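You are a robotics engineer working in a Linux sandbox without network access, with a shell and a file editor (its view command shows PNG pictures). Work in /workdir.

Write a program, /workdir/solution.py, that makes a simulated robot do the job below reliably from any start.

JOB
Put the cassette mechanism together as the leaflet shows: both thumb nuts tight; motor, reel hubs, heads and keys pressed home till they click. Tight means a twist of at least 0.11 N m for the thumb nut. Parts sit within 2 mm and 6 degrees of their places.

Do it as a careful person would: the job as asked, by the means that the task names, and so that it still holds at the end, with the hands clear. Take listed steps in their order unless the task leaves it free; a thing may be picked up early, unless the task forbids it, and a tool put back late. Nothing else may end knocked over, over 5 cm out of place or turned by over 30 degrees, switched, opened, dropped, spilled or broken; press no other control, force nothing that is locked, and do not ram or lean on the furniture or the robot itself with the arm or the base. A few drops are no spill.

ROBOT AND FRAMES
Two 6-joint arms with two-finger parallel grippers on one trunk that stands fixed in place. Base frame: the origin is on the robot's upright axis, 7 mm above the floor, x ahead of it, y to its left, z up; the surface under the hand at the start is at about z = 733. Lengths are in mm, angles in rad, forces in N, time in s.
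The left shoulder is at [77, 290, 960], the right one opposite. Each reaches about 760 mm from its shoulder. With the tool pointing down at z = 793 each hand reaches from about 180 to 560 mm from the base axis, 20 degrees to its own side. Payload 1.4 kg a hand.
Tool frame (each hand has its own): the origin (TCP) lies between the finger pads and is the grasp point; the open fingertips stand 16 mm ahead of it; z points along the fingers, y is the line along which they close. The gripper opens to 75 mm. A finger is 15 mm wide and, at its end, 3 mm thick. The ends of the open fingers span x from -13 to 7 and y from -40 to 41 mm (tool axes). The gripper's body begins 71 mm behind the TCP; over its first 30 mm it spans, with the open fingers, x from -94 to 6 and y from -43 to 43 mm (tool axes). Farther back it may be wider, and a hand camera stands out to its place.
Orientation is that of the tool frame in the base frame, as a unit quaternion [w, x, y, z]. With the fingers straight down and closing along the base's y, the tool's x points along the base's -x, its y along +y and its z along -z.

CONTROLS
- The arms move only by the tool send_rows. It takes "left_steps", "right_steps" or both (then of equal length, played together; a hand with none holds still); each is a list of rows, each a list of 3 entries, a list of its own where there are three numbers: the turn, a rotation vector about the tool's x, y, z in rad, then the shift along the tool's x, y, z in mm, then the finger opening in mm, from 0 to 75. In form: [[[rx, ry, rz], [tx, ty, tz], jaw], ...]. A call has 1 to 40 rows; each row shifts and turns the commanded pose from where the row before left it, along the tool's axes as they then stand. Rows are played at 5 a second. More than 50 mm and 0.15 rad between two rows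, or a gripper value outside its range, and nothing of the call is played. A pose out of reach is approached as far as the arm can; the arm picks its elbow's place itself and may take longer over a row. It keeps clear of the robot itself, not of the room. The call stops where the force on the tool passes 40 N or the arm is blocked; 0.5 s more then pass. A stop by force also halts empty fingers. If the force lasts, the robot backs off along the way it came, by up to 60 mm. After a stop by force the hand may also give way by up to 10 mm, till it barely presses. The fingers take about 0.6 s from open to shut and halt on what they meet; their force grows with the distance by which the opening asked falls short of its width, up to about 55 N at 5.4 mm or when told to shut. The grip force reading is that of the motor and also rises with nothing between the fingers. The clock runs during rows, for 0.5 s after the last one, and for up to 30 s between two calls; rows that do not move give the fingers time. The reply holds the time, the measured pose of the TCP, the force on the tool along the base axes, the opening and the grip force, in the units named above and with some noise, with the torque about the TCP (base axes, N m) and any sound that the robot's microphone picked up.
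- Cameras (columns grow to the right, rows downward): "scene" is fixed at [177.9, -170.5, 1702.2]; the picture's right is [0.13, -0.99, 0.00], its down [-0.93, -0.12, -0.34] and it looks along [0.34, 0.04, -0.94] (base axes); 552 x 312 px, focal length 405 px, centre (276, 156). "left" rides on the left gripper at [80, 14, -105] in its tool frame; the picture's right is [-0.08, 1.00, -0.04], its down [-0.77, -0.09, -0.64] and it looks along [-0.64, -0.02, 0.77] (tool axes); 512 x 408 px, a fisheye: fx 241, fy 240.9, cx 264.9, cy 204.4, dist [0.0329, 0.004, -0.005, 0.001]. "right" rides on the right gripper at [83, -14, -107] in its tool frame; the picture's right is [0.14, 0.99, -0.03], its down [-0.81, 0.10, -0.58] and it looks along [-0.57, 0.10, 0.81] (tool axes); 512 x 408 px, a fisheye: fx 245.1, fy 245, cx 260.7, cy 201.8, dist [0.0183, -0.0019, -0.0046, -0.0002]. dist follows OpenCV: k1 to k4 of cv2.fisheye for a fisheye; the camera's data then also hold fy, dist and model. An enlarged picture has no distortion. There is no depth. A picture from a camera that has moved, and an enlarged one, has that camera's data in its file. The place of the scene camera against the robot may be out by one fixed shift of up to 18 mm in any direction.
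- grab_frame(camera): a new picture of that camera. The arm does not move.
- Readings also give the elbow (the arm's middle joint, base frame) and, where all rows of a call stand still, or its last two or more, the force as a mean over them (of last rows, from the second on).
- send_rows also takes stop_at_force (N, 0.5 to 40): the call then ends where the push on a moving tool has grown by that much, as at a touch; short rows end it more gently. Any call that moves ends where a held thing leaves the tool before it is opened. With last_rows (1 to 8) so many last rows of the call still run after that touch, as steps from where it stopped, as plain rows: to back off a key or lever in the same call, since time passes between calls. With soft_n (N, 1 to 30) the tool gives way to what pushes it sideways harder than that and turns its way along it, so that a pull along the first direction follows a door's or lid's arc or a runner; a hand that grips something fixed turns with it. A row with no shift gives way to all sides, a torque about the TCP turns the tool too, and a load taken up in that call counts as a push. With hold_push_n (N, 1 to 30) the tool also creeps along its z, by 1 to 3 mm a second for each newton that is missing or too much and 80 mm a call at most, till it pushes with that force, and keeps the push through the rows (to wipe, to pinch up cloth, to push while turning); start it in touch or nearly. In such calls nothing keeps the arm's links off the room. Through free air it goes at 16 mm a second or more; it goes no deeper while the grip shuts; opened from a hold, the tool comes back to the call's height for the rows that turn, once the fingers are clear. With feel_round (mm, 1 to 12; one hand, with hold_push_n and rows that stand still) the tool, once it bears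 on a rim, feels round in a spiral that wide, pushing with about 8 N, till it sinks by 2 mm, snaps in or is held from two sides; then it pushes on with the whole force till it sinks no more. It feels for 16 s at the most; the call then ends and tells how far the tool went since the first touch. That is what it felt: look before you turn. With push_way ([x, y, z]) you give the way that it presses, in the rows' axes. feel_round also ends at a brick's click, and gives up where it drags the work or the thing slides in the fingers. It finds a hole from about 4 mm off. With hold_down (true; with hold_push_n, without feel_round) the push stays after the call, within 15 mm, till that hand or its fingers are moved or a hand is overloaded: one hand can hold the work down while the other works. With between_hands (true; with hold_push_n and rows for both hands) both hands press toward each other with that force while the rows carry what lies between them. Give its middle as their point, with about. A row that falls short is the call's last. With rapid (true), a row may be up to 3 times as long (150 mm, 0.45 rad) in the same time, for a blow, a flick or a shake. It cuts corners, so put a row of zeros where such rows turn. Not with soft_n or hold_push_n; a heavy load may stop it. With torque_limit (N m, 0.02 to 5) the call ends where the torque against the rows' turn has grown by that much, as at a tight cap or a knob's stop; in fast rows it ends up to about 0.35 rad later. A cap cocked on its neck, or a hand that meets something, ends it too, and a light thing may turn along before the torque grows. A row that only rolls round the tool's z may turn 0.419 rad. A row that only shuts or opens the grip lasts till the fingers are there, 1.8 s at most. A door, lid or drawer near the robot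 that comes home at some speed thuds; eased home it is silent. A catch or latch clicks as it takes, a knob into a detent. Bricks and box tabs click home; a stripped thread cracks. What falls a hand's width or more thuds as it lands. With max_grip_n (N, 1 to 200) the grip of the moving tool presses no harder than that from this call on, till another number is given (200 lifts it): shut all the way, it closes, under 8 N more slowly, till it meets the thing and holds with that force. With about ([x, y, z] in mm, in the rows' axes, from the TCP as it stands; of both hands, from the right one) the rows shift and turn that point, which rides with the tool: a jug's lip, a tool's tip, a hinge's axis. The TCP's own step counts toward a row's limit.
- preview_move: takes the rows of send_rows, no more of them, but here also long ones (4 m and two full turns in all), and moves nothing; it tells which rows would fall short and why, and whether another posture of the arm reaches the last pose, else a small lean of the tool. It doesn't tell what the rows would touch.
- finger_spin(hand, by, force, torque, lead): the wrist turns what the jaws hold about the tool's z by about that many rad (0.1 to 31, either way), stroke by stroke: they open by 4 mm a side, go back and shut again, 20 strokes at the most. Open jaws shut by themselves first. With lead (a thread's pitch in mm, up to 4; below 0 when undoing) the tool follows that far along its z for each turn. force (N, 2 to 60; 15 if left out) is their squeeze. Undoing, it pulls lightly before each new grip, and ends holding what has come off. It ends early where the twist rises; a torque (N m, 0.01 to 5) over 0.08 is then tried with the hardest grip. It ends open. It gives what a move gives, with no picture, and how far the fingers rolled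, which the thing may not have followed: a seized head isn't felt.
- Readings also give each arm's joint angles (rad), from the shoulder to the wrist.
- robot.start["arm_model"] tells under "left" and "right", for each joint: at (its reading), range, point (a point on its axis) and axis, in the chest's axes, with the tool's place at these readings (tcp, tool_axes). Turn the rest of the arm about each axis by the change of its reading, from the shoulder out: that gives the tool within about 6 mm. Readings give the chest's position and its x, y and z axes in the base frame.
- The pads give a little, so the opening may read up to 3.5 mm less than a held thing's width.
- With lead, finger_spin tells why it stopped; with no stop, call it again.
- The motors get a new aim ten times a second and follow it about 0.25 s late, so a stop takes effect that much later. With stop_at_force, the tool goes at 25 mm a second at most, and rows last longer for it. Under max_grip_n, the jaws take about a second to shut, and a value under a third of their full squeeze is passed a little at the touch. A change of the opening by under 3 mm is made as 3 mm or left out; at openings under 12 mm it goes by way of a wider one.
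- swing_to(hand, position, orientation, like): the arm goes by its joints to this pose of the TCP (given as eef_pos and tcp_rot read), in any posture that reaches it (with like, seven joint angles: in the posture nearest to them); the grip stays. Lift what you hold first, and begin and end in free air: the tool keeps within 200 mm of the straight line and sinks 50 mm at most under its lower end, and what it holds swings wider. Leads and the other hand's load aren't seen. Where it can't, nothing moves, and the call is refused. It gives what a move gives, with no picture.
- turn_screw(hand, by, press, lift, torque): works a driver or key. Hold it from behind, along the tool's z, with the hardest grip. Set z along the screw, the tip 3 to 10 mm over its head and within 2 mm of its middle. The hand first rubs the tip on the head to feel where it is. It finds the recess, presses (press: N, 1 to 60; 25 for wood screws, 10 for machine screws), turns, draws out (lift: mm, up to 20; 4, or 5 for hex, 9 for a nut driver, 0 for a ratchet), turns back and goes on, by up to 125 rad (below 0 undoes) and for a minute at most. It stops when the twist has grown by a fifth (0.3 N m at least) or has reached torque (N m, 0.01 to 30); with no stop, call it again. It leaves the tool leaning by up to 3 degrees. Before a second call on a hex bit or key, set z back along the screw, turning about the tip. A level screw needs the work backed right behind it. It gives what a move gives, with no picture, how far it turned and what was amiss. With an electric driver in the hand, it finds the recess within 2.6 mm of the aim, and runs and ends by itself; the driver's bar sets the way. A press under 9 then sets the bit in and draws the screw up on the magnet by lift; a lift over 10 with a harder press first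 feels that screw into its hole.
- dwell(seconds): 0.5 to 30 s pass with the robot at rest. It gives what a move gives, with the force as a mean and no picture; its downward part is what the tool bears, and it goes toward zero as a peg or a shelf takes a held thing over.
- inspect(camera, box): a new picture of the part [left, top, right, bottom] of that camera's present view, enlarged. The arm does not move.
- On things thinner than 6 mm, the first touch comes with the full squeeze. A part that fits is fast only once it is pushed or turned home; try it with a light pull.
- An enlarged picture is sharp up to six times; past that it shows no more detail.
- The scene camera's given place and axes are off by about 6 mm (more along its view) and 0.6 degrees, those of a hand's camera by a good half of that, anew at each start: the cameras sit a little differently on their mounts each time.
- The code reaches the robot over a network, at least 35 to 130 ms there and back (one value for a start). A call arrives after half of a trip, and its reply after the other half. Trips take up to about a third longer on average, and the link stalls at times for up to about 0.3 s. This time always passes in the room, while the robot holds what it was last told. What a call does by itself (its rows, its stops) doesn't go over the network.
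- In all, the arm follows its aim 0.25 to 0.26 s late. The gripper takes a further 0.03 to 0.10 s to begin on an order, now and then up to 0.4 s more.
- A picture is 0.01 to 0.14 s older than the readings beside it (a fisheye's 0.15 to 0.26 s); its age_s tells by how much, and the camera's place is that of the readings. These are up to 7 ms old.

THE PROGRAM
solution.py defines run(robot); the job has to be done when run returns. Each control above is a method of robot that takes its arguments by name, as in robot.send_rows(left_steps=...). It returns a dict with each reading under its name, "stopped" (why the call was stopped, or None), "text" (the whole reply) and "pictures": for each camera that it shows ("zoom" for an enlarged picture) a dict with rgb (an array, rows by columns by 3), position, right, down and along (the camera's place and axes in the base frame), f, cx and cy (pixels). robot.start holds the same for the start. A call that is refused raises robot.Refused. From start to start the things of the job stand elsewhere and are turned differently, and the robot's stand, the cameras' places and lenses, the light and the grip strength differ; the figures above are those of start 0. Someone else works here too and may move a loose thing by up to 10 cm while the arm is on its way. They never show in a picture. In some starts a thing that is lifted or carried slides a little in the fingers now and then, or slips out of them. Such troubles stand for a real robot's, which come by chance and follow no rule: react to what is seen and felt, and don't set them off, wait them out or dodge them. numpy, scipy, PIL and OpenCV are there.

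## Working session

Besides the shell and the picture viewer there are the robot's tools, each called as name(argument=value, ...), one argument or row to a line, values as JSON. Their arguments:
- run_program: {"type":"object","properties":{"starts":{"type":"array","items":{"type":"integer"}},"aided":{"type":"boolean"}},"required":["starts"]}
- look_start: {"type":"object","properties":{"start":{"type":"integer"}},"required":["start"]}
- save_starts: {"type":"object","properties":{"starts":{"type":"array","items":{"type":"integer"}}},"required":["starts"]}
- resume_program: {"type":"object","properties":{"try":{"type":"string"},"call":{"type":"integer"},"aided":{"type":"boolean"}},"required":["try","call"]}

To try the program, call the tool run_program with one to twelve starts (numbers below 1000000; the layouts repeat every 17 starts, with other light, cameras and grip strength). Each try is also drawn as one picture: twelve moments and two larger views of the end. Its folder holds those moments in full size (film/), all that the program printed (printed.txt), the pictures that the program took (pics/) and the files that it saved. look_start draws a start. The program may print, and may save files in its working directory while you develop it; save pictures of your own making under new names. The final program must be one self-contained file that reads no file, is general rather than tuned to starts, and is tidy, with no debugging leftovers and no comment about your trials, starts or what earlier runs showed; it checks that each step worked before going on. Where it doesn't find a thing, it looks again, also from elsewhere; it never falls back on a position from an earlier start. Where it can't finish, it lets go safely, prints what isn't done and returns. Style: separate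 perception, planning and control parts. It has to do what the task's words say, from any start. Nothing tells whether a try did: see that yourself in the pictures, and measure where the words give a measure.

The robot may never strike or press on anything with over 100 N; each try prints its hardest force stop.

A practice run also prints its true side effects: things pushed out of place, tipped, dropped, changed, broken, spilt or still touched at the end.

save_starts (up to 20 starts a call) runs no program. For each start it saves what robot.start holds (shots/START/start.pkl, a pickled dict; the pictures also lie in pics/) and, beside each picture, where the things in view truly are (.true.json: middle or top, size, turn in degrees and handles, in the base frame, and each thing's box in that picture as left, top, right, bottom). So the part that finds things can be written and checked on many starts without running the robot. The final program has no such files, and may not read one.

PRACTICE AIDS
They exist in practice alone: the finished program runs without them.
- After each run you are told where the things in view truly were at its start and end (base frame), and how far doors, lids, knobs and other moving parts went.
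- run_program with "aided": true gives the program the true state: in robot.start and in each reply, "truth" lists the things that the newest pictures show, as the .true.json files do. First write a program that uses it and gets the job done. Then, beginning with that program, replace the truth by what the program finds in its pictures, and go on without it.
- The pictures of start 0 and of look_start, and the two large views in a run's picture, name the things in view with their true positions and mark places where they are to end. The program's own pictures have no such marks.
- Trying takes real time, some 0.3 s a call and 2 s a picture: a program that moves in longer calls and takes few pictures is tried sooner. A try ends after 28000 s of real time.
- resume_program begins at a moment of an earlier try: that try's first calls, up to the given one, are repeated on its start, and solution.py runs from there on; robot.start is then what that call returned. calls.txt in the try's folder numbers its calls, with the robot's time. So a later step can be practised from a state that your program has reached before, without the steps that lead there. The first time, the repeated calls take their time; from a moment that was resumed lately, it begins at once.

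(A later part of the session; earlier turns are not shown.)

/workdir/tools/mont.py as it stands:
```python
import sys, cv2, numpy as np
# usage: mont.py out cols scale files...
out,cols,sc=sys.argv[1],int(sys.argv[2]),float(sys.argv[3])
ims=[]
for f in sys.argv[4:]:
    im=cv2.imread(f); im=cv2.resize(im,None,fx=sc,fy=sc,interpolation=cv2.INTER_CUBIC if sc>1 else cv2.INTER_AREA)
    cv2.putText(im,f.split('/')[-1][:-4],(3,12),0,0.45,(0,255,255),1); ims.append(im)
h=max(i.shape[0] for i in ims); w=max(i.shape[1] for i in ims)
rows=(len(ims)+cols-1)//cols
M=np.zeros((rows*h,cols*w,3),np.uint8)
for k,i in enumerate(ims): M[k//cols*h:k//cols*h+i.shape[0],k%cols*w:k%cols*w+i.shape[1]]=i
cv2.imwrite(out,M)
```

```bash
cd /workdir; d=$(ls -d runs/* | tail -1); cat $d/printed.txt; ls $d/pics
```

```text
zero 0.8 [309.0, -124.8, 956.7] [0.0, -0.002, 1.0, 0.004] [-0.1, -0.1, 0.6] [0.536, 0.264, 0.0, 1.618, 1.255, 1.564, 0.532] None [] 0.52
time: 0.8
left_eef_pos: [311.7, 117.9, 957.0]
left_tcp_rot: [0.0, 0.002, 1.0, -0.004]
left_contact_force: [-1.1, -0.7, -0.6]
left_mean force: [-0.4, -0.14, 0.15]
left_wrist_torque: [0.01, 0.0, -0.01]
left_gripper_width: 75.0
left_finger_force: 0.1
left_joint angles: [0.55, 0.286, 0.0, 1.588, 1.262, 1.564, 0.546]
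left_elbow: [140.0, 251.0, 1212.8]
right_eef_pos: [309.0, -124.8, 956.7]
right_tcp_rot: [0.0, -0.002, 1.0, 0.004]
right_contact_force: [-0.1, -0.1, 0.6]
right_mean force: [0.19, 0.17, -0.13]
right_wrist_torque: [0.01, -0.03, 0.0]
right_gripper_width: 75.0
right_finger_force: 0.0
right_joint angles: [0.536, 0.264, 0.0, 1.618, 1.255, 1.564, 0.532]
right_elbow: [136.0, -254.9, 1215.1]
right joints allow a turn about the tool's z of: [1.571, -2.793]
chest position: [0.1, 0.2, 960.0]
chest axes: [[1.0, 0.0, 0.0], [0.0, 1.0, 0.0], [0.0, 0.0, 1.0]]
dict_keys(['stopped', 'text', 'time', 'left_eef_pos', 'left_tcp_rot', 'left_contact_force', 'left_mean force', 'left_wrist_torque', 'left_gripper_width', 'left_finger_force', 'left_joint angles', 'left_elbow', 'right_eef_pos', 'right_tcp_rot', 'right_contact_force', 'right_mean force', 'right_wrist_torque', 'right_gripper_width', 'right_finger_force', 'right_joint angles', 'right_elbow', "right joints allow a turn about the tool's z of", 'chest position', 'chest axes', 'pictures'])
zero 1.5 [309.0, -124.8, 956.7] [0.0, -0.002, 1.0, 0.004] [-0.1, 0.4, 0.2] [0.536, 0.264, 0.0, 1.618, 1.255, 1.564, 0.532] None [] 0.51
x100 z-100 3.1 [406.1, -121.3, 857.0] [0.0, -0.001, 1.0, 0.003] [-6.9, -2.1, -0.7] [0.428, 0.677, 0.0, 1.408, 1.052, 1.564, 0.426] None [] 1.15
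zero 3.9 [405.8, -121.3, 857.2] [0.0, 0.0, 1.0, 0.004] [-1.2, -2.0, 0.6] [0.428, 0.677, 0.0, 1.408, 1.054, 1.564, 0.426] None [] 0.55
zero 4.7 [405.8, -121.3, 857.2] [0.0, 0.0, 1.0, 0.004] [-1.9, -0.5, 0.1] [0.428, 0.677, 0.0, 1.408, 1.054, 1.564, 0.426] None [] 0.51
[1.0, 0, 0] 5.4 [406.1, -121.6, 857.3] [0.0, 0.0, 1.0, 0.004] [0.5, 0.1, -0.9] [0.426, 0.675, 0.0, 1.408, 1.054, 1.564, 0.426] None [] 0.48
[1.0, 0, 0] 6.2 [406.0, -121.6, 857.3] [0.0, 0.0, 1.0, 0.004] [-0.7, 0.0, 0.2] [0.426, 0.677, 0.0, 1.408, 1.054, 1.564, 0.426] None [] 0.65
[1.0, 0, 0] 7.0 [405.9, -121.6, 857.1] [0.0, 0.0, 1.0, 0.004] [0.9, 0.4, -0.7] [0.426, 0.675, 0.0, 1.41, 1.052, 1.564, 0.426] None [] 0.48
[1.0, 0, 0] 7.8 [404.4, -122.4, 855.9] [-0.002, 0.0, 1.0, 0.003] [4.2, 2.5, 0.6] [0.426, 0.675, 0.0, 1.417, 1.051, 1.564, 0.426] None [] 0.46
[1.0, 0, 0] 8.5 [403.9, -122.6, 855.4] [-0.003, -0.001, 1.0, 0.003] [1.7, 1.0, -0.4] [0.426, 0.675, 0.0, 1.419, 1.051, 1.564, 0.426] None [] 0.46
[1.0, 0, 0] 9.3 [402.0, -122.0, 854.7] [-0.003, -0.002, 1.0, 0.002] [4.2, 1.7, -1.3] [0.429, 0.67, 0.0, 1.429, 1.045, 1.564, 0.426] None [] 0.46
[1.0, 0, 0] 10.1 [401.9, -123.0, 854.5] [-0.004, -0.001, 1.0, 0.002] [2.8, 0.8, 0.0] [0.428, 0.672, 0.0, 1.429, 1.045, 1.564, 0.426] None [] 0.44
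[-1.0, 0, 0] 10.8 [401.9, -123.0, 854.5] [-0.004, -0.001, 1.0, 0.002] [3.0, 0.4, 0.3] [0.428, 0.672, 0.0, 1.429, 1.045, 1.564, 0.426] None [] 0.41
[-1.0, 0, 0] 11.6 [402.6, -123.8, 854.9] [-0.004, -0.001, 1.0, 0.002] [-5.1, -1.9, -1.6] [0.426, 0.672, 0.0, 1.426, 1.049, 1.564, 0.424] None [] 0.65
[-1.0, 0, 0] 12.4 [403.2, -123.6, 855.1] [-0.003, -0.001, 1.0, 0.002] [-5.5, -1.7, -1.3] [0.426, 0.674, 0.0, 1.424, 1.047, 1.564, 0.424] None [] 0.53
[-1.0, 0, 0] 13.2 [405.8, -123.0, 856.6] [0.001, -0.001, 1.0, 0.004] [1.3, 1.9, -0.2] [0.424, 0.672, 0.0, 1.417, 1.047, 1.564, 0.422] None [] 0.4
[-1.0, 0, 0] 13.9 [407.3, -122.9, 857.3] [0.002, -0.001, 1.0, 0.005] [-1.9, -0.6, -0.4] [0.422, 0.675, 0.0, 1.41, 1.049, 1.564, 0.421] None [] 0.38
[-1.0, 0, 0] 14.7 [408.3, -122.6, 857.3] [0.003, -0.001, 1.0, 0.004] [-3.1, 0.2, -0.4] [0.422, 0.677, 0.0, 1.405, 1.051, 1.564, 0.421] None [] 0.36
[-1.0, 0, 0] 15.5 [408.9, -122.5, 857.2] [0.003, -0.001, 1.0, 0.004] [-2.1, -0.3, -0.7] [0.422, 0.681, 0.0, 1.401, 1.052, 1.564, 0.421] None [] 0.39
[0, 1.0, 0] 16.3 [408.8, -122.0, 857.3] [0.003, -0.001, 1.0, 0.004] [-6.1, -3.5, -1.4] [0.424, 0.681, 0.0, 1.4, 1.052, 1.564, 0.422] None [] 0.5
[0, 1.0, 0] 17.0 [409.2, -120.0, 858.0] [0.002, -0.003, 1.0, 0.004] [-6.4, -3.4, -1.1] [0.428, 0.684, 0.0, 1.393, 1.056, 1.564, 0.422] None [] 0.68
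[0, 1.0, 0] 17.8 [409.5, -120.2, 858.2] [0.004, -0.002, 1.0, 0.005] [-1.6, -1.4, 0.3] [0.426, 0.682, 0.0, 1.393, 1.056, 1.564, 0.422] None [] 0.44
[0, 1.0, 0] 18.6 [410.3, -119.9, 858.0] [0.004, -0.003, 1.0, 0.005] [-1.1, -0.4, -0.3] [0.426, 0.688, 0.0, 1.386, 1.058, 1.564, 0.422] None [] 0.44
[0, 1.0, 0] 19.4 [410.4, -119.6, 857.9] [0.004, -0.003, 1.0, 0.005] [-1.5, -1.2, -0.4] [0.428, 0.688, 0.0, 1.386, 1.058, 1.564, 0.422] None [] 0.46
[0, 1.0, 0] 20.1 [409.9, -118.9, 857.6] [0.004, -0.003, 1.0, 0.005] [-2.5, -1.2, -0.3] [0.429, 0.689, 0.0, 1.386, 1.058, 1.564, 0.424] None [] 0.48
[0, 1.0, 0] 20.9 [410.3, -118.0, 857.1] [0.003, -0.003, 1.0, 0.005] [-1.4, -1.8, -0.5] [0.431, 0.693, 0.0, 1.382, 1.058, 1.564, 0.426] None [] 0.49
[0, -1.0, 0] 21.7 [410.3, -117.9, 857.3] [0.003, -0.002, 1.0, 0.005] [-3.0, -2.4, 0.0] [0.431, 0.691, 0.0, 1.382, 1.058, 1.564, 0.426] None [] 0.47
[0, -1.0, 0] 22.5 [409.9, -118.7, 857.2] [0.003, -0.002, 1.0, 0.004] [-0.8, -1.3, 0.3] [0.429, 0.693, 0.0, 1.382, 1.059, 1.564, 0.424] None [] 0.66
[0, -1.0, 0] 23.2 [411.3, -119.7, 856.8] [0.004, -0.001, 1.0, 0.005] [-6.8, -2.6, 0.3] [0.426, 0.693, 0.0, 1.382, 1.058, 1.564, 0.424] None [] 0.5
[0, -1.0, 0] 24.0 [410.5, -119.0, 857.4] [0.003, -0.002, 1.0, 0.005] [3.4, 1.6, 0.6] [0.428, 0.691, 0.0, 1.382, 1.059, 1.564, 0.424] None [] 0.44
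[0, -1.0, 0] 24.8 [409.3, -120.6, 855.8] [0.0, -0.001, 1.0, 0.003] [0.8, 0.7, 0.9] [0.426, 0.691, 0.0, 1.389, 1.058, 1.564, 0.424] None [] 0.48
[0, -1.0, 0] 25.6 [409.3, -120.6, 855.8] [0.0, -0.001, 1.0, 0.003] [0.9, 1.6, -0.1] [0.426, 0.691, 0.0, 1.389, 1.058, 1.564, 0.424] None [] 0.43
[0, -1.0, 0] 26.3 [407.2, -122.4, 854.3] [-0.004, -0.002, 1.0, 0.002] [-4.1, -2.5, -0.7] [0.424, 0.691, 0.0, 1.398, 1.058, 1.564, 0.421] None [] 0.42
[0, 0, 1.0] 27.1 [407.9, -122.4, 854.1] [-0.002, -0.001, 1.0, 0.003] [1.7, 1.4, 1.4] [0.422, 0.691, 0.0, 1.398, 1.054, 1.564, 0.421] None [] 0.41
[0, 0, 1.0] 27.9 [408.1, -122.9, 854.2] [-0.003, -0.001, 1.0, 0.003] [1.4, 1.5, 0.7] [0.422, 0.691, 0.0, 1.398, 1.054, 1.564, 0.419] None [] 0.55
[0, 0, 1.0] 28.8 [408.4, -122.5, 854.1] [-0.002, -0.001, 1.0, 0.003] [0.1, 0.1, 1.0] [0.422, 0.691, 0.0, 1.398, 1.052, 1.564, 0.421] None [] 0.51
[0, 0, 1.0] 29.6 [408.8, -123.1, 853.1] [-0.001, -0.001, 1.0, 0.003] [-2.4, -0.6, 0.5] [0.421, 0.691, 0.0, 1.401, 1.047, 1.564, 0.419] None [] 0.5
[0, 0, 1.0] 30.3 [408.5, -122.7, 853.2] [-0.001, -0.001, 1.0, 0.003] [0.1, 0.6, -0.8] [0.422, 0.691, 0.0, 1.401, 1.049, 1.564, 0.421] None [] 0.43
[0, 0, 1.0] 31.1 [407.5, -122.5, 850.9] [-0.002, -0.002, 1.0, 0.003] [-5.1, -2.3, -0.5] [0.424, 0.691, 0.0, 1.41, 1.04, 1.564, 0.421] None [] 0.45
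[0, 0, 1.0] 31.9 [408.4, -123.1, 850.6] [0.0, -0.001, 1.0, 0.004] [0.2, 0.4, 0.6] [0.421, 0.691, 0.0, 1.41, 1.037, 1.564, 0.419] None [] 0.4
[0, 0, -1.0] 32.7 [408.2, -123.4, 850.9] [-0.001, -0.001, 1.0, 0.004] [-1.0, 0.6, -0.3] [0.421, 0.691, 0.0, 1.41, 1.038, 1.564, 0.419] None [] 0.42
[0, 0, -1.0] 33.4 [407.9, -123.1, 851.0] [-0.001, -0.002, 1.0, 0.003] [-1.7, -0.6, -0.1] [0.422, 0.691, 0.0, 1.41, 1.04, 1.564, 0.419] None [] 0.65
[0, 0, -1.0] 34.2 [407.7, -123.0, 851.3] [-0.001, -0.002, 1.0, 0.003] [-1.7, -1.0, -0.2] [0.422, 0.691, 0.0, 1.408, 1.04, 1.564, 0.419] None [] 0.47
[0, 0, -1.0] 35.0 [408.0, -123.0, 852.0] [-0.002, -0.002, 1.0, 0.003] [-0.7, -0.5, 0.3] [0.422, 0.691, 0.0, 1.407, 1.044, 1.564, 0.419] None [] 0.49
[0, 0, -1.0] 35.8 [408.0, -123.0, 852.0] [-0.001, -0.002, 1.0, 0.003] [-1.1, -0.2, -0.5] [0.422, 0.691, 0.0, 1.407, 1.044, 1.564, 0.419] None [] 0.5
[0, 0, -1.0] 36.5 [408.0, -123.1, 852.4] [-0.002, -0.002, 1.0, 0.003] [-0.1, -0.1, -1.1] [0.422, 0.691, 0.0, 1.405, 1.047, 1.564, 0.419] None [] 0.5
[0, 0, -1.0] 37.3 [407.8, -123.5, 852.8] [-0.003, -0.001, 1.0, 0.003] [0.1, -0.3, -0.4] [0.421, 0.691, 0.0, 1.403, 1.051, 1.564, 0.419] None [] 0.5
right hand would fall short: row 1 (row 1: joint 4 at its end (1 is at the shoulder); short by 305.0 mm and 0.0 rad; no clear posture reaches the last pose from here)
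taken dict_keys(['stopped', 'text', 'taken', 'pictures']) 0.8710479736328125
1.68 times; it has an f, cx and cy of its own dict_keys(['stopped', 'text', '1.68 times; it has an f, cx and cy of its own', 'pictures']) 0.7994680404663086
{'position': array([ 324.4, -138.9,  961. ]), 'right': array([-0.1397,  0.9897,  0.0322]), 'down': array([0.8094, 0.0954, 0.5795]), 'along': array([ 0.5703,  0.107 , -0.8144]), 'f': 411.5, 'cx': 257.6, 'cy': 259.7, 'age_s': 0.185, 'rgb': (512, 512, 3)}
1.06 times; it has an f, cx and cy of its own dict_keys(['stopped', 'text', '1.06 times; it has an f, cx and cy of its own', 'pictures']) 0.5683152675628662
{'position': array([ 324.4, -138.9,  961. ]), 'right': array([-0.1397,  0.9897,  0.0322]), 'down': array([0.8094, 0.0954, 0.5795]), 'along': array([ 0.5703,  0.107 , -0.8144]), 'f': 260.1, 'cx': 557.5, 'cy': 557.5, 'age_s': 0.188, 'rgb': (512, 512, 3)}
0.49 times; it has an f, cx and cy of its own dict_keys(['stopped', 'text', '0.49 times; it has an f, cx and cy of its own', 'pictures']) 0.562075138092041
{'position': array([ 324.4, -138.9,  961. ]), 'right': array([-0.1397,  0.9897,  0.0322]), 'down': array([0.8094, 0.0954, 0.5795]), 'along': array([ 0.5703,  0.107 , -0.8144]), 'f': 119.4, 'cx': 255.8, 'cy': 255.8, 'age_s': 0.202, 'rgb': (512, 512, 3)}
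/workdir/runs/005_start0 2
000_left.json
000_left.png
000_right.json
000_right.png
000_scene.json
000_scene.png
055_right.json
055_right.png
056_zoom.json
056_zoom.png
057_zoom.json
057_zoom.png
058_zoom.json
058_zoom.png
```

```bash
cd /workdir && mkdir -p exp && cat > exp/lib0.py <<'E'
import numpy as np, time, pickle, cv2
from scipy.spatial.transform import Rotation as Rot
def rv(v): return Rot.from_rotvec(v).as_matrix()
def logr(R): return Rot.from_matrix(R).as_rotvec()
def pose(R,p):
    T=np.eye(4); T[:3,:3]=R; T[:3,3]=p; return T
DOWN=np.diag([-1.,1,-1])
SG={'left':1,'right':-1}
def tool(p,yaw,tilt=0.,side=0.):
    return pose(rv([0,0,yaw])@rv([0,-tilt,0])@rv([side,0,0])@DOWN,p)
def azim(h,p): return np.arctan2(p[1]-300*SG[h],p[0]-60)
def fish(pic,P):
    d=np.asarray(P,float)-pic['position']; x,y,z=d@pic['right'],d@pic['down'],d@pic['along']
    if 'dist' not in pic: return np.stack([pic['cx']+pic['f']*x/z,pic['cy']+pic['f']*y/z],-1)
    r=np.hypot(x,y)+1e-9; th=np.arctan2(r,z); k=pic['dist']; td=th*(1+k[0]*th**2+k[1]*th**4+k[2]*th**6+k[3]*th**8)
    return np.stack([pic['cx']+pic['f']*td*x/r,pic['cy']+pic['fy']*td*y/r],-1)
class B:
    def __init__(s,robot):
        s.robot=robot; s.r=robot.start; s.jaw={'left':75,'right':75}; s.log=[]
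        s.mount={}
        for h in SG:
            p=robot.start['pictures'][h]
            s.mount[h]=np.linalg.inv(s.T(h))@pose(np.c_[p['right'],p['down'],p['along']],p['position'])
    def T(s,h):
        q=s.r[h+'_tcp_rot']; return pose(Rot.from_quat(list(q[1:])+[q[0]]).as_matrix(),s.r[h+'_eef_pos'])
    def go(s,h,T,jaw=None,step=35,**k):
        if jaw is not None: s.jaw[h]=jaw
        A=s.T(h); w=logr(A[:3,:3].T@T[:3,:3]); d=T[:3,3]-A[:3,3]
        n=int(max(1,np.ceil(np.linalg.norm(d)/step),np.ceil(np.linalg.norm(w)/0.13)))
        rows=[[list(w/n),list((A[:3,:3]@rv(w*i/n)).T@d/n),s.jaw[h]] for i in range(n)]+[[[0,0,0],[0,0,0],s.jaw[h]]]*2
        s.r=s.robot.send_rows(**{h+'_steps':rows},**k)
        if s.r['stopped']: print('stopped',s.r['stopped'])
    def cam(s,h):
        p=dict(s.robot.start['pictures'][h])
        if h!='scene':
            C=s.T(h)@s.mount[h]; p.update(position=C[:3,3],right=C[:3,0],down=C[:3,1],along=C[:3,2])
        return p
    def rec(s,h,r,tag):
        p=list(r['pictures'].values())[0]
        s.log.append(dict(tag=tag,hand=h,pic=p,truth=r.get('truth'),r={k:v for k,v in s.r.items() if k not in('pictures','text')}))
        return p
    def zoom(s,h,P,rad,tag=''):
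        c=s.cam(h); u=fish(c,P); a=c['f']*np.arctan(rad/np.linalg.norm(P-c['position']))
        H,W=c['rgb'].shape[:2]
        box=[int(max(0,u[0]-a)),int(max(0,u[1]-a)),int(min(W,u[0]+a)),int(min(H,u[1]+a))]
        try: return s.rec(h,s.robot.inspect(camera=h,box=box),tag)
        except s.robot.Refused as e: print('refused',box,e)
    def grab(s,h,tag=''): return s.rec(h,s.robot.grab_frame(camera=h),tag)
    def save(s): pickle.dump(s.log,open('log.pkl','wb'))
E
cat > exp/e1.py <<'E'
def run(robot):
    b=B(robot); t0=time.time(); print(time.ctime())
    for h in SG:
        p=np.array([330,330*SG[h],1050.]); b.go(h,tool(p,-0.4*SG[h],0.6))
    b.grab('scene','scene')
    for h in SG:
        b.grab(h,'a')
        p=np.array([420,200*SG[h],1080.]); b.go(h,tool(p,-0.5*SG[h],0.9))
        b.grab(h,'b')
        b.rec(h,robot.inspect(camera=h,box=[160,40,360,200]),'leaf')
        p=np.array([330,330*SG[h],1050.]); b.go(h,tool(p,-0.4*SG[h],0.6))
    b.save(); print(time.ctime())
E
cat exp/lib0.py exp/e1.py > solution.py
```

```text
(no output)
```

run_program(
  starts=[0,4,6,16],
  aided=true,
)

```text
start 0: the program ran to its end; ended at 13 s after 13 calls; force stops 0; side effects: none; picture: runs/006_start0/film.png
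truly, at the start (base frame, mm): flywheel middle [533.0, 22.0, 748.0], turned -99.0 degrees; idler gear middle [393.0, -320.0, 748.0], turned -163.0 degrees; cam gear middle [615.0, 214.0, 748.0], turned -29.0 degrees; reel gear middle [399.0, 223.0, 748.0], turned -168.0 degrees; reel gear middle [608.0, 130.0, 748.0], turned -8.0 degrees; deck plate middle [415.0, 109.0, 755.0], turned 91.0 degrees; pinch roller middle [493.0, -437.0, 747.0], turned -122.0 degrees; drive motor middle [344.0, 61.0, 750.0], turned -54.0 degrees; thumb nut middle [428.0, -25.0, 747.0], turned 99.0 degrees; thumb nut middle [398.0, -389.0, 747.0], turned 2.0 degrees; reel hub middle [473.0, -471.0, 740.0], turned -107.0 degrees; play head middle [624.0, -77.0, 747.0], turned -178.0 degrees; erase head middle [588.0, -223.0, 746.0], turned -142.0 degrees; record key cap middle [387.0, -249.0, 748.0], turned 7.0 degrees; wind key cap middle [502.0, -300.0, 748.0], turned -79.0 degrees; play key cap middle [348.0, -42.0, 740.0], turned 159.0 degrees
truly, at the end (base frame, mm): flywheel middle [533.0, 22.0, 748.0], turned -99.0 degrees; idler gear middle [393.0, -320.0, 748.0], turned -163.0 degrees; cam gear middle [615.0, 214.0, 748.0], turned -29.0 degrees; reel gear middle [399.0, 223.0, 748.0], turned -168.0 degrees; reel gear middle [608.0, 130.0, 748.0], turned -8.0 degrees; deck plate middle [415.0, 109.0, 755.0], turned 91.0 degrees; pinch roller middle [493.0, -437.0, 747.0], turned -122.0 degrees; drive motor middle [344.0, 61.0, 750.0], turned -54.0 degrees; thumb nut middle [428.0, -25.0, 747.0], turned 99.0 degrees; reel hub middle [659.0, -117.0, 739.0], turned -130.0 degrees; thumb nut middle [398.0, -389.0, 747.0], turned 2.0 degrees; reel hub middle [473.0, -471.0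, 740.0], turned -107.0 degrees; play head middle [624.0, -77.0, 747.0], turned -178.0 degrees; erase head middle [588.0, -223.0, 746.0], turned -142.0 degrees; record key cap middle [387.0, -249.0, 748.0], turned 7.0 degrees; wind key cap middle [502.0, -300.0, 748.0], turned -79.0 degrees
Mon Jan  4 18:37:44 2027
Mon Jan  4 18:37:57 2027

start 4: the program ran to its end; ended at 13 s after 13 calls; force stops 0; side effects: none; picture: runs/006_start4/film.png
truly, at the start (base frame, mm): flywheel middle [455.0, 347.0, 746.0], turned -111.0 degrees; idler gear middle [528.0, 337.0, 737.0], turned 86.0 degrees; cam gear middle [496.0, 148.0, 746.0], turned -112.0 degrees; reel gear middle [537.0, 28.0, 746.0], turned 172.0 degrees; reel gear middle [344.0, 332.0, 746.0], turned 49.0 degrees; deck plate middle [303.0, 221.0, 754.0], turned 86.0 degrees; pinch roller middle [340.0, -228.0, 745.0], turned -15.0 degrees; drive motor middle [237.0, 112.0, 749.0], turned -72.0 degrees; thumb nut middle [390.0, 126.0, 745.0], turned 115.0 degrees; reel hub middle [531.0, -220.0, 747.0], turned 93.0 degrees; thumb nut middle [337.0, -98.0, 745.0], turned -107.0 degrees; reel hub middle [467.0, -259.0, 747.0], turned 68.0 degrees; play head middle [601.0, -189.0, 736.0], turned -134.0 degrees; erase head middle [322.0, 43.0, 744.0], turned -167.0 degrees; record key cap middle [490.0, -177.0, 746.0], turned 133.0 degrees; wind key cap middle [334.0, -160.0, 746.0], turned 166.0 degrees
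truly, at the end (base frame, mm): flywheel middle [455.0, 347.0, 746.0], turned -111.0 degrees; idler gear middle [528.0, 337.0, 737.0], turned 86.0 degrees; cam gear middle [496.0, 148.0, 746.0], turned -112.0 degrees; reel gear middle [537.0, 28.0, 746.0], turned 172.0 degrees; reel gear middle [344.0, 332.0, 746.0], turned 49.0 degrees; deck plate middle [303.0, 221.0, 754.0], turned 86.0 degrees; pinch roller middle [340.0, -228.0, 745.0], turned -15.0 degrees; drive motor middle [237.0, 112.0, 749.0], turned -72.0 degrees; thumb nut middle [390.0, 126.0, 745.0], turned 115.0 degrees; reel hub middle [531.0, -220.0, 747.0], turned 93.0 degrees; thumb nut middle [337.0, -98.0, 745.0], turned -107.0 degrees; reel hub middle [467.0, -259.0, 747.0], turned 68.0 degrees; play head middle [601.0, -189.0, 736.0], turned -134.0 degrees; erase head middle [322.0, 43.0, 744.0], turned -167.0 degrees; record key cap middle [490.0, -177.0, 746.0], turned 133.0 degrees; wind key cap middle [334.0, -160.0, 746.0], turned 166.0 degrees
Mon Jan  4 18:37:37 2027
Mon Jan  4 18:37:50 2027

start 6: the program ran to its end; ended at 13 s after 13 calls; force stops 0; side effects: none; picture: runs/006_start6/film.png
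truly, at the start (base frame, mm): flywheel middle [410.0, 357.0, 759.0], turned -14.0 degrees; idler gear middle [586.0, 84.0, 762.0], turned -175.0 degrees; cam gear middle [348.0, 45.0, 762.0], turned 35.0 degrees; reel gear middle [437.0, 179.0, 762.0], turned -33.0 degrees; reel gear middle [487.0, 352.0, 762.0], turned -121.0 degrees; deck plate middle [339.0, 205.0, 770.0], turned 173.0 degrees; pinch roller middle [407.0, -102.0, 761.0], turned 10.0 degrees; drive motor middle [550.0, 362.0, 765.0], turned -21.0 degrees; thumb nut middle [503.0, -139.0, 762.0], turned 157.0 degrees; reel hub middle [586.0, -230.0, 763.0], turned -14.0 degrees; thumb nut middle [335.0, 304.0, 762.0], turned 158.0 degrees; reel hub middle [366.0, -164.0, 763.0], turned -62.0 degrees; play head middle [650.0, -332.0, 756.0], turned -43.0 degrees; record key cap middle [596.0, -282.0, 763.0], turned 153.0 degrees; wind key cap middle [402.0, -295.0, 763.0], turned 137.0 degrees; play key cap middle [555.0, -176.0, 763.0], turned -179.0 degrees
truly, at the end (base frame, mm): flywheel middle [410.0, 357.0, 759.0], turned -14.0 degrees; idler gear middle [586.0, 84.0, 762.0], turned -175.0 degrees; cam gear middle [348.0, 45.0, 762.0], turned 35.0 degrees; reel gear middle [437.0, 179.0, 762.0], turned -33.0 degrees; reel gear middle [487.0, 352.0, 762.0], turned -121.0 degrees; deck plate middle [339.0, 205.0, 770.0], turned 173.0 degrees; pinch roller middle [407.0, -102.0, 761.0], turned 10.0 degrees; drive motor middle [550.0, 362.0, 765.0], turned -21.0 degrees; thumb nut middle [503.0, -139.0, 762.0], turned 157.0 degrees; reel hub middle [586.0, -230.0, 763.0], turned -14.0 degrees; thumb nut middle [335.0, 304.0, 762.0], turned 158.0 degrees; reel hub middle [366.0, -164.0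, 763.0], turned -62.0 degrees; play head middle [650.0, -332.0, 756.0], turned -43.0 degrees; erase head middle [598.0, -44.0, 761.0], turned -48.0 degrees; record key cap middle [596.0, -282.0, 763.0], turned 153.0 degrees; wind key cap middle [402.0, -295.0, 763.0], turned 137.0 degrees
Mon Jan  4 18:37:38 2027
Mon Jan  4 18:37:51 2027

start 16: the program ran to its end; ended at 13 s after 13 calls; force stops 0; side effects: none; picture: runs/006_start16/film.png
truly, at the start (base frame, mm): flywheel middle [442.0, -128.0, 746.0], turned -107.0 degrees; idler gear middle [564.0, 146.0, 746.0], turned 164.0 degrees; cam gear middle [394.0, 74.0, 746.0], turned 105.0 degrees; reel gear middle [324.0, 31.0, 746.0], turned -131.0 degrees; reel gear middle [422.0, 365.0, 746.0], turned 60.0 degrees; deck plate middle [310.0, 129.0, 754.0], turned 128.0 degrees; drive motor middle [438.0, -20.0, 754.0], turned -104.0 degrees; thumb nut middle [649.0, -303.0, 745.0], turned -98.0 degrees; thumb nut middle [644.0, -372.0, 736.0], turned -19.0 degrees; reel hub middle [557.0, -261.0, 747.0], turned 135.0 degrees; play head middle [333.0, 181.0, 745.0], turned 98.0 degrees; record key cap middle [726.0, -203.0, 746.0], turned 178.0 degrees; play key cap middle [747.0, -79.0, 746.0], turned 26.0 degrees; wind key cap middle [496.0, -157.0, 746.0], turned 108.0 degrees; stop key cap middle [532.0, -211.0, 746.0], turned 92.0 degrees; cassette parts board middle [522.0, 4.0, 740.0], turned -52.0 degrees
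truly, at the end (base frame, mm): flywheel middle [442.0, -128.0, 746.0], turned -107.0 degrees; idler gear middle [564.0, 146.0, 746.0], turned 164.0 degrees; cam gear middle [394.0, 74.0, 746.0], turned 105.0 degrees; reel gear middle [324.0, 31.0, 746.0], turned -131.0 degrees; reel gear middle [422.0, 365.0, 746.0], turned 60.0 degrees; deck plate middle [310.0, 129.0, 754.0], turned 128.0 degrees; pinch roller middle [693.0, 43.0, 736.0], turned 35.0 degrees; drive motor middle [438.0, -20.0, 754.0], turned -104.0 degrees; thumb nut middle [649.0, -303.0, 745.0], turned -98.0 degrees; reel hub middle [678.0, -5.0, 747.0], turned -179.0 degrees; thumb nut middle [644.0, -372.0, 736.0], turned -19.0 degrees; reel hub middle [557.0, -261.0, 747.0], turned 135.0 degrees; play head middle [333.0, 181.0, 745.0], turned 98.0 degrees; erase head middle [638.0, -145.0, 744.0], turned 170.0 degrees; record key cap middle [726.0, -203.0, 746.0], turned 178.0 degrees; play key cap middle [747.0, -79.0, 746.0], turned 26.0 degrees
Mon Jan  4 18:37:36 2027
Mon Jan  4 18:37:49 2027
```

```bash
cd /workdir; ls runs; python3 tools/mont.py /tmp/m.png 6 0.62 $(for d in $(ls -d runs/* | tail -4); do ls $d/pics/*.png | grep -v 000_ | grep -v scene; done)
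```

```text
002_start13
003_start4
005_start0
006_start0
006_start16
006_start4
006_start6
```

View /tmp/m.png

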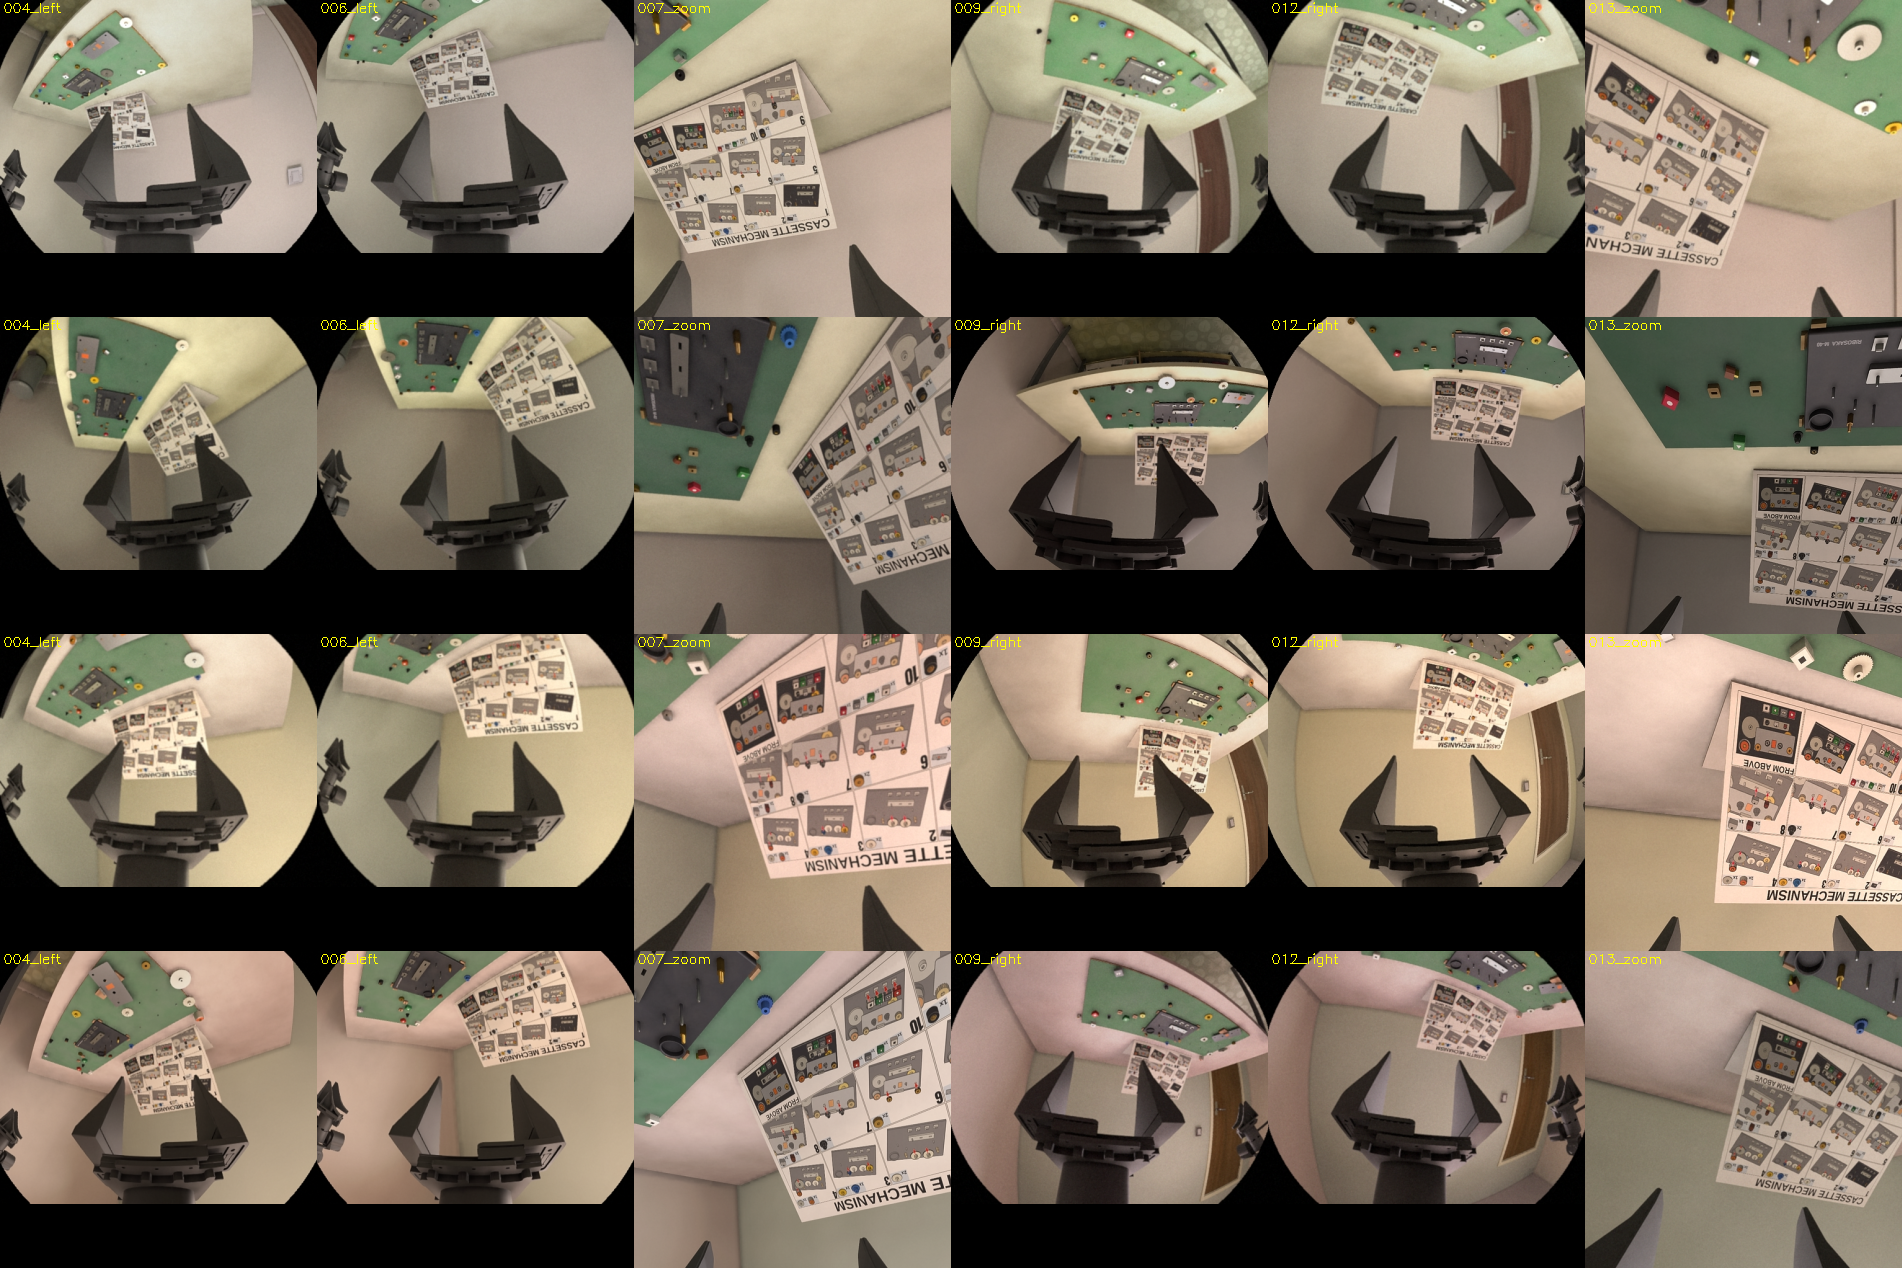

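```bash
cd /workdir && cat > exp/e2.py <<'E'
def ground(p,u,z):
    d=p['along']+p['right']*(u[0]-p['cx'])/p['f']+p['down']*(u[1]-p['cy'])/p['f']
    return p['position']+d*(z-p['position'][2])/d[2]
def run(robot):
    b=B(robot); S=robot.start['pictures']['scene']
    tr=list(robot.start['truth'])
    C=ground(S,(277,145),745)
    tr.append(dict(name='stop key cap',centre=ground(S,(303,109),746),size=[22,20,14]))
    tr.append(dict(name='play key cap',centre=ground(S,(220,128),746),size=[22,20,14]))
    tr.append(dict(name='holder',centre=ground(S,(344,153),743),size=[22,20,14]))
    home={h:tool([300,400*SG[h],1000.],0.2*SG[h],0.3) for h in SG}
    for h in SG: b.go(h,home[h])
    b.zoom('scene',C,130,'chassis'); b.zoom('scene',C,400,'board')
    for t in tr: b.zoom('scene',np.array(t['centre']),70,t['name'])
    for h in ('right','left'):
        a=azim(h,C)
        for dy,tilt,side,z in [(0,0,0,130),(0,0,0,70),(0,.3,0,70),(0,.6,0,70),(.7,0,0,80),(-.7,0,0,80),(1.4,0,0,80),(-1.4,0,0,80),(-1.4,.5,0,80),(1.4,.5,0,80),(0,0.2,.4,90),(0,0.2,-.4,90),(0,0.1,0,200),(0,0.4,0,250)]:
            T=tool(C,a+dy,tilt,side); T[:3,3]=C-T[:3,:3]@np.array([25,0,z]); T[2,3]=max(T[2,3],830)
            b.go(h,T); b.zoom(h,C,115,'chassis')
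        for t in tr:
            c=np.array(t['centre'])
            if (c[1]>0)!=(h=='left'): continue
            a=azim(h,c)
            for dy,tilt,off in [(0,0,[70,0,70]),(0,.65,[10,0,70]),(.8*SG[h],.45,[10,0,70])]:
                T=tool(c,a+dy,tilt); T[:3,3]=c-T[:3,:3]@np.array(off); T[2,3]=max(T[2,3],825)
                b.go(h,T); b.zoom(h,c,max(30,t['size'][0]*.5+14),t['name'])
        b.go(h,home[h])
    # gripper
    b.go('left',tool([330,180,900],-np.pi/2,0.9))
    for y,tl in ((0,0),(np.pi/2,0),(-1.2,0),(np.pi/2,1.5)):
      for jaw in (75,0):
        T=tool([380,-150,870],y,tl); b.go('right',T,jaw); b.go('right',T,jaw)
        b.zoom('left',(T@[-10,0,-70,1])[:3],150,'grip'); b.zoom('left',T[:3,3],50,'grip')
    b.save()
E
cat exp/lib0.py exp/e2.py > solution.py
cat > tools/lm.py <<'E'
import sys, cv2, numpy as np, pickle, re
# usage: lm.py log.pkl regex cols scale [from to]
L=pickle.load(open(sys.argv[1],'rb')); cols=int(sys.argv[3]); sc=float(sys.argv[4])
ims=[]
for i,e in enumerate(L):
    if re.search(sys.argv[2],e['hand']+':'+e['tag']):
        im=cv2.resize(e['pic']['rgb'][...,::-1],None,fx=sc,fy=sc,interpolation=cv2.INTER_CUBIC if sc>1 else cv2.INTER_AREA)
        cv2.putText(im,f"{i} {e['hand'][0]} {e['tag']}",(3,12),0,0.45,(0,255,255),1); ims.append(im)
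if len(sys.argv)>5: ims=ims[int(sys.argv[5]):int(sys.argv[6])]
h=max(i.shape[0] for i in ims); w=max(i.shape[1] for i in ims)
rows=(len(ims)+cols-1)//cols
M=np.zeros((rows*h,cols*w,3),np.uint8)
for k,i in enumerate(ims): M[k//cols*h:k//cols*h+i.shape[0],k%cols*w:k%cols*w+i.shape[1]]=i
cv2.imwrite('/tmp/m.png',M)
E
```

```text
(no output)
```

run_program(
  starts=[4],
  aided=true,
)

```text
start 4: the program ran to its end; ended at 243 s after 228 calls; force stops 0; side effects: none; picture: runs/007_start4/film.png
truly, at the start (base frame, mm): flywheel middle [455.0, 347.0, 746.0], turned -111.0 degrees; idler gear middle [528.0, 337.0, 737.0], turned 86.0 degrees; cam gear middle [496.0, 148.0, 746.0], turned -112.0 degrees; reel gear middle [537.0, 28.0, 746.0], turned 172.0 degrees; reel gear middle [344.0, 332.0, 746.0], turned 49.0 degrees; deck plate middle [303.0, 221.0, 754.0], turned 86.0 degrees; pinch roller middle [340.0, -228.0, 745.0], turned -15.0 degrees; drive motor middle [237.0, 112.0, 749.0], turned -72.0 degrees; thumb nut middle [390.0, 126.0, 745.0], turned 115.0 degrees; reel hub middle [531.0, -220.0, 747.0], turned 93.0 degrees; thumb nut middle [337.0, -98.0, 745.0], turned -107.0 degrees; reel hub middle [467.0, -259.0, 747.0], turned 68.0 degrees; play head middle [601.0, -189.0, 736.0], turned -134.0 degrees; erase head middle [322.0, 43.0, 744.0], turned -167.0 degrees; record key cap middle [490.0, -177.0, 746.0], turned 133.0 degrees; wind key cap middle [334.0, -160.0, 746.0], turned 166.0 degrees
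truly, at the end (base frame, mm): flywheel middle [455.0, 347.0, 746.0], turned -111.0 degrees; idler gear middle [528.0, 337.0, 737.0], turned 86.0 degrees; cam gear middle [496.0, 148.0, 746.0], turned -112.0 degrees; reel gear middle [537.0, 28.0, 746.0], turned 172.0 degrees; reel gear middle [344.0, 332.0, 746.0], turned 49.0 degrees; deck plate middle [303.0, 221.0, 754.0], turned 86.0 degrees; pinch roller middle [340.0, -228.0, 745.0], turned -15.0 degrees; drive motor middle [237.0, 112.0, 749.0], turned -72.0 degrees; thumb nut middle [390.0, 126.0, 745.0], turned 115.0 degrees; reel hub middle [531.0, -220.0, 747.0], turned 93.0 degrees; thumb nut middle [337.0, -98.0, 745.0], turned -107.0 degrees; reel hub middle [467.0, -259.0, 747.0], turned 68.0 degrees; play head middle [601.0, -189.0, 736.0], turned -134.0 degrees; erase head middle [322.0, 43.0, 744.0], turned -167.0 degrees; record key cap middle [490.0, -177.0, 746.0], turned 133.0 degrees; wind key cap middle [334.0, -160.0, 746.0], turned 166.0 degrees
```

```bash
cd /workdir; d=$(ls -d runs/* | tail -1); python3 tools/lm.py $d/log.pkl 'grip' 4 0.8; cp /tmp/m.png /tmp/m2.png;  python3 tools/lm.py $d/log.pkl 'right:chassis' 4 0.9 0 12
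```

```text
(no output)
```

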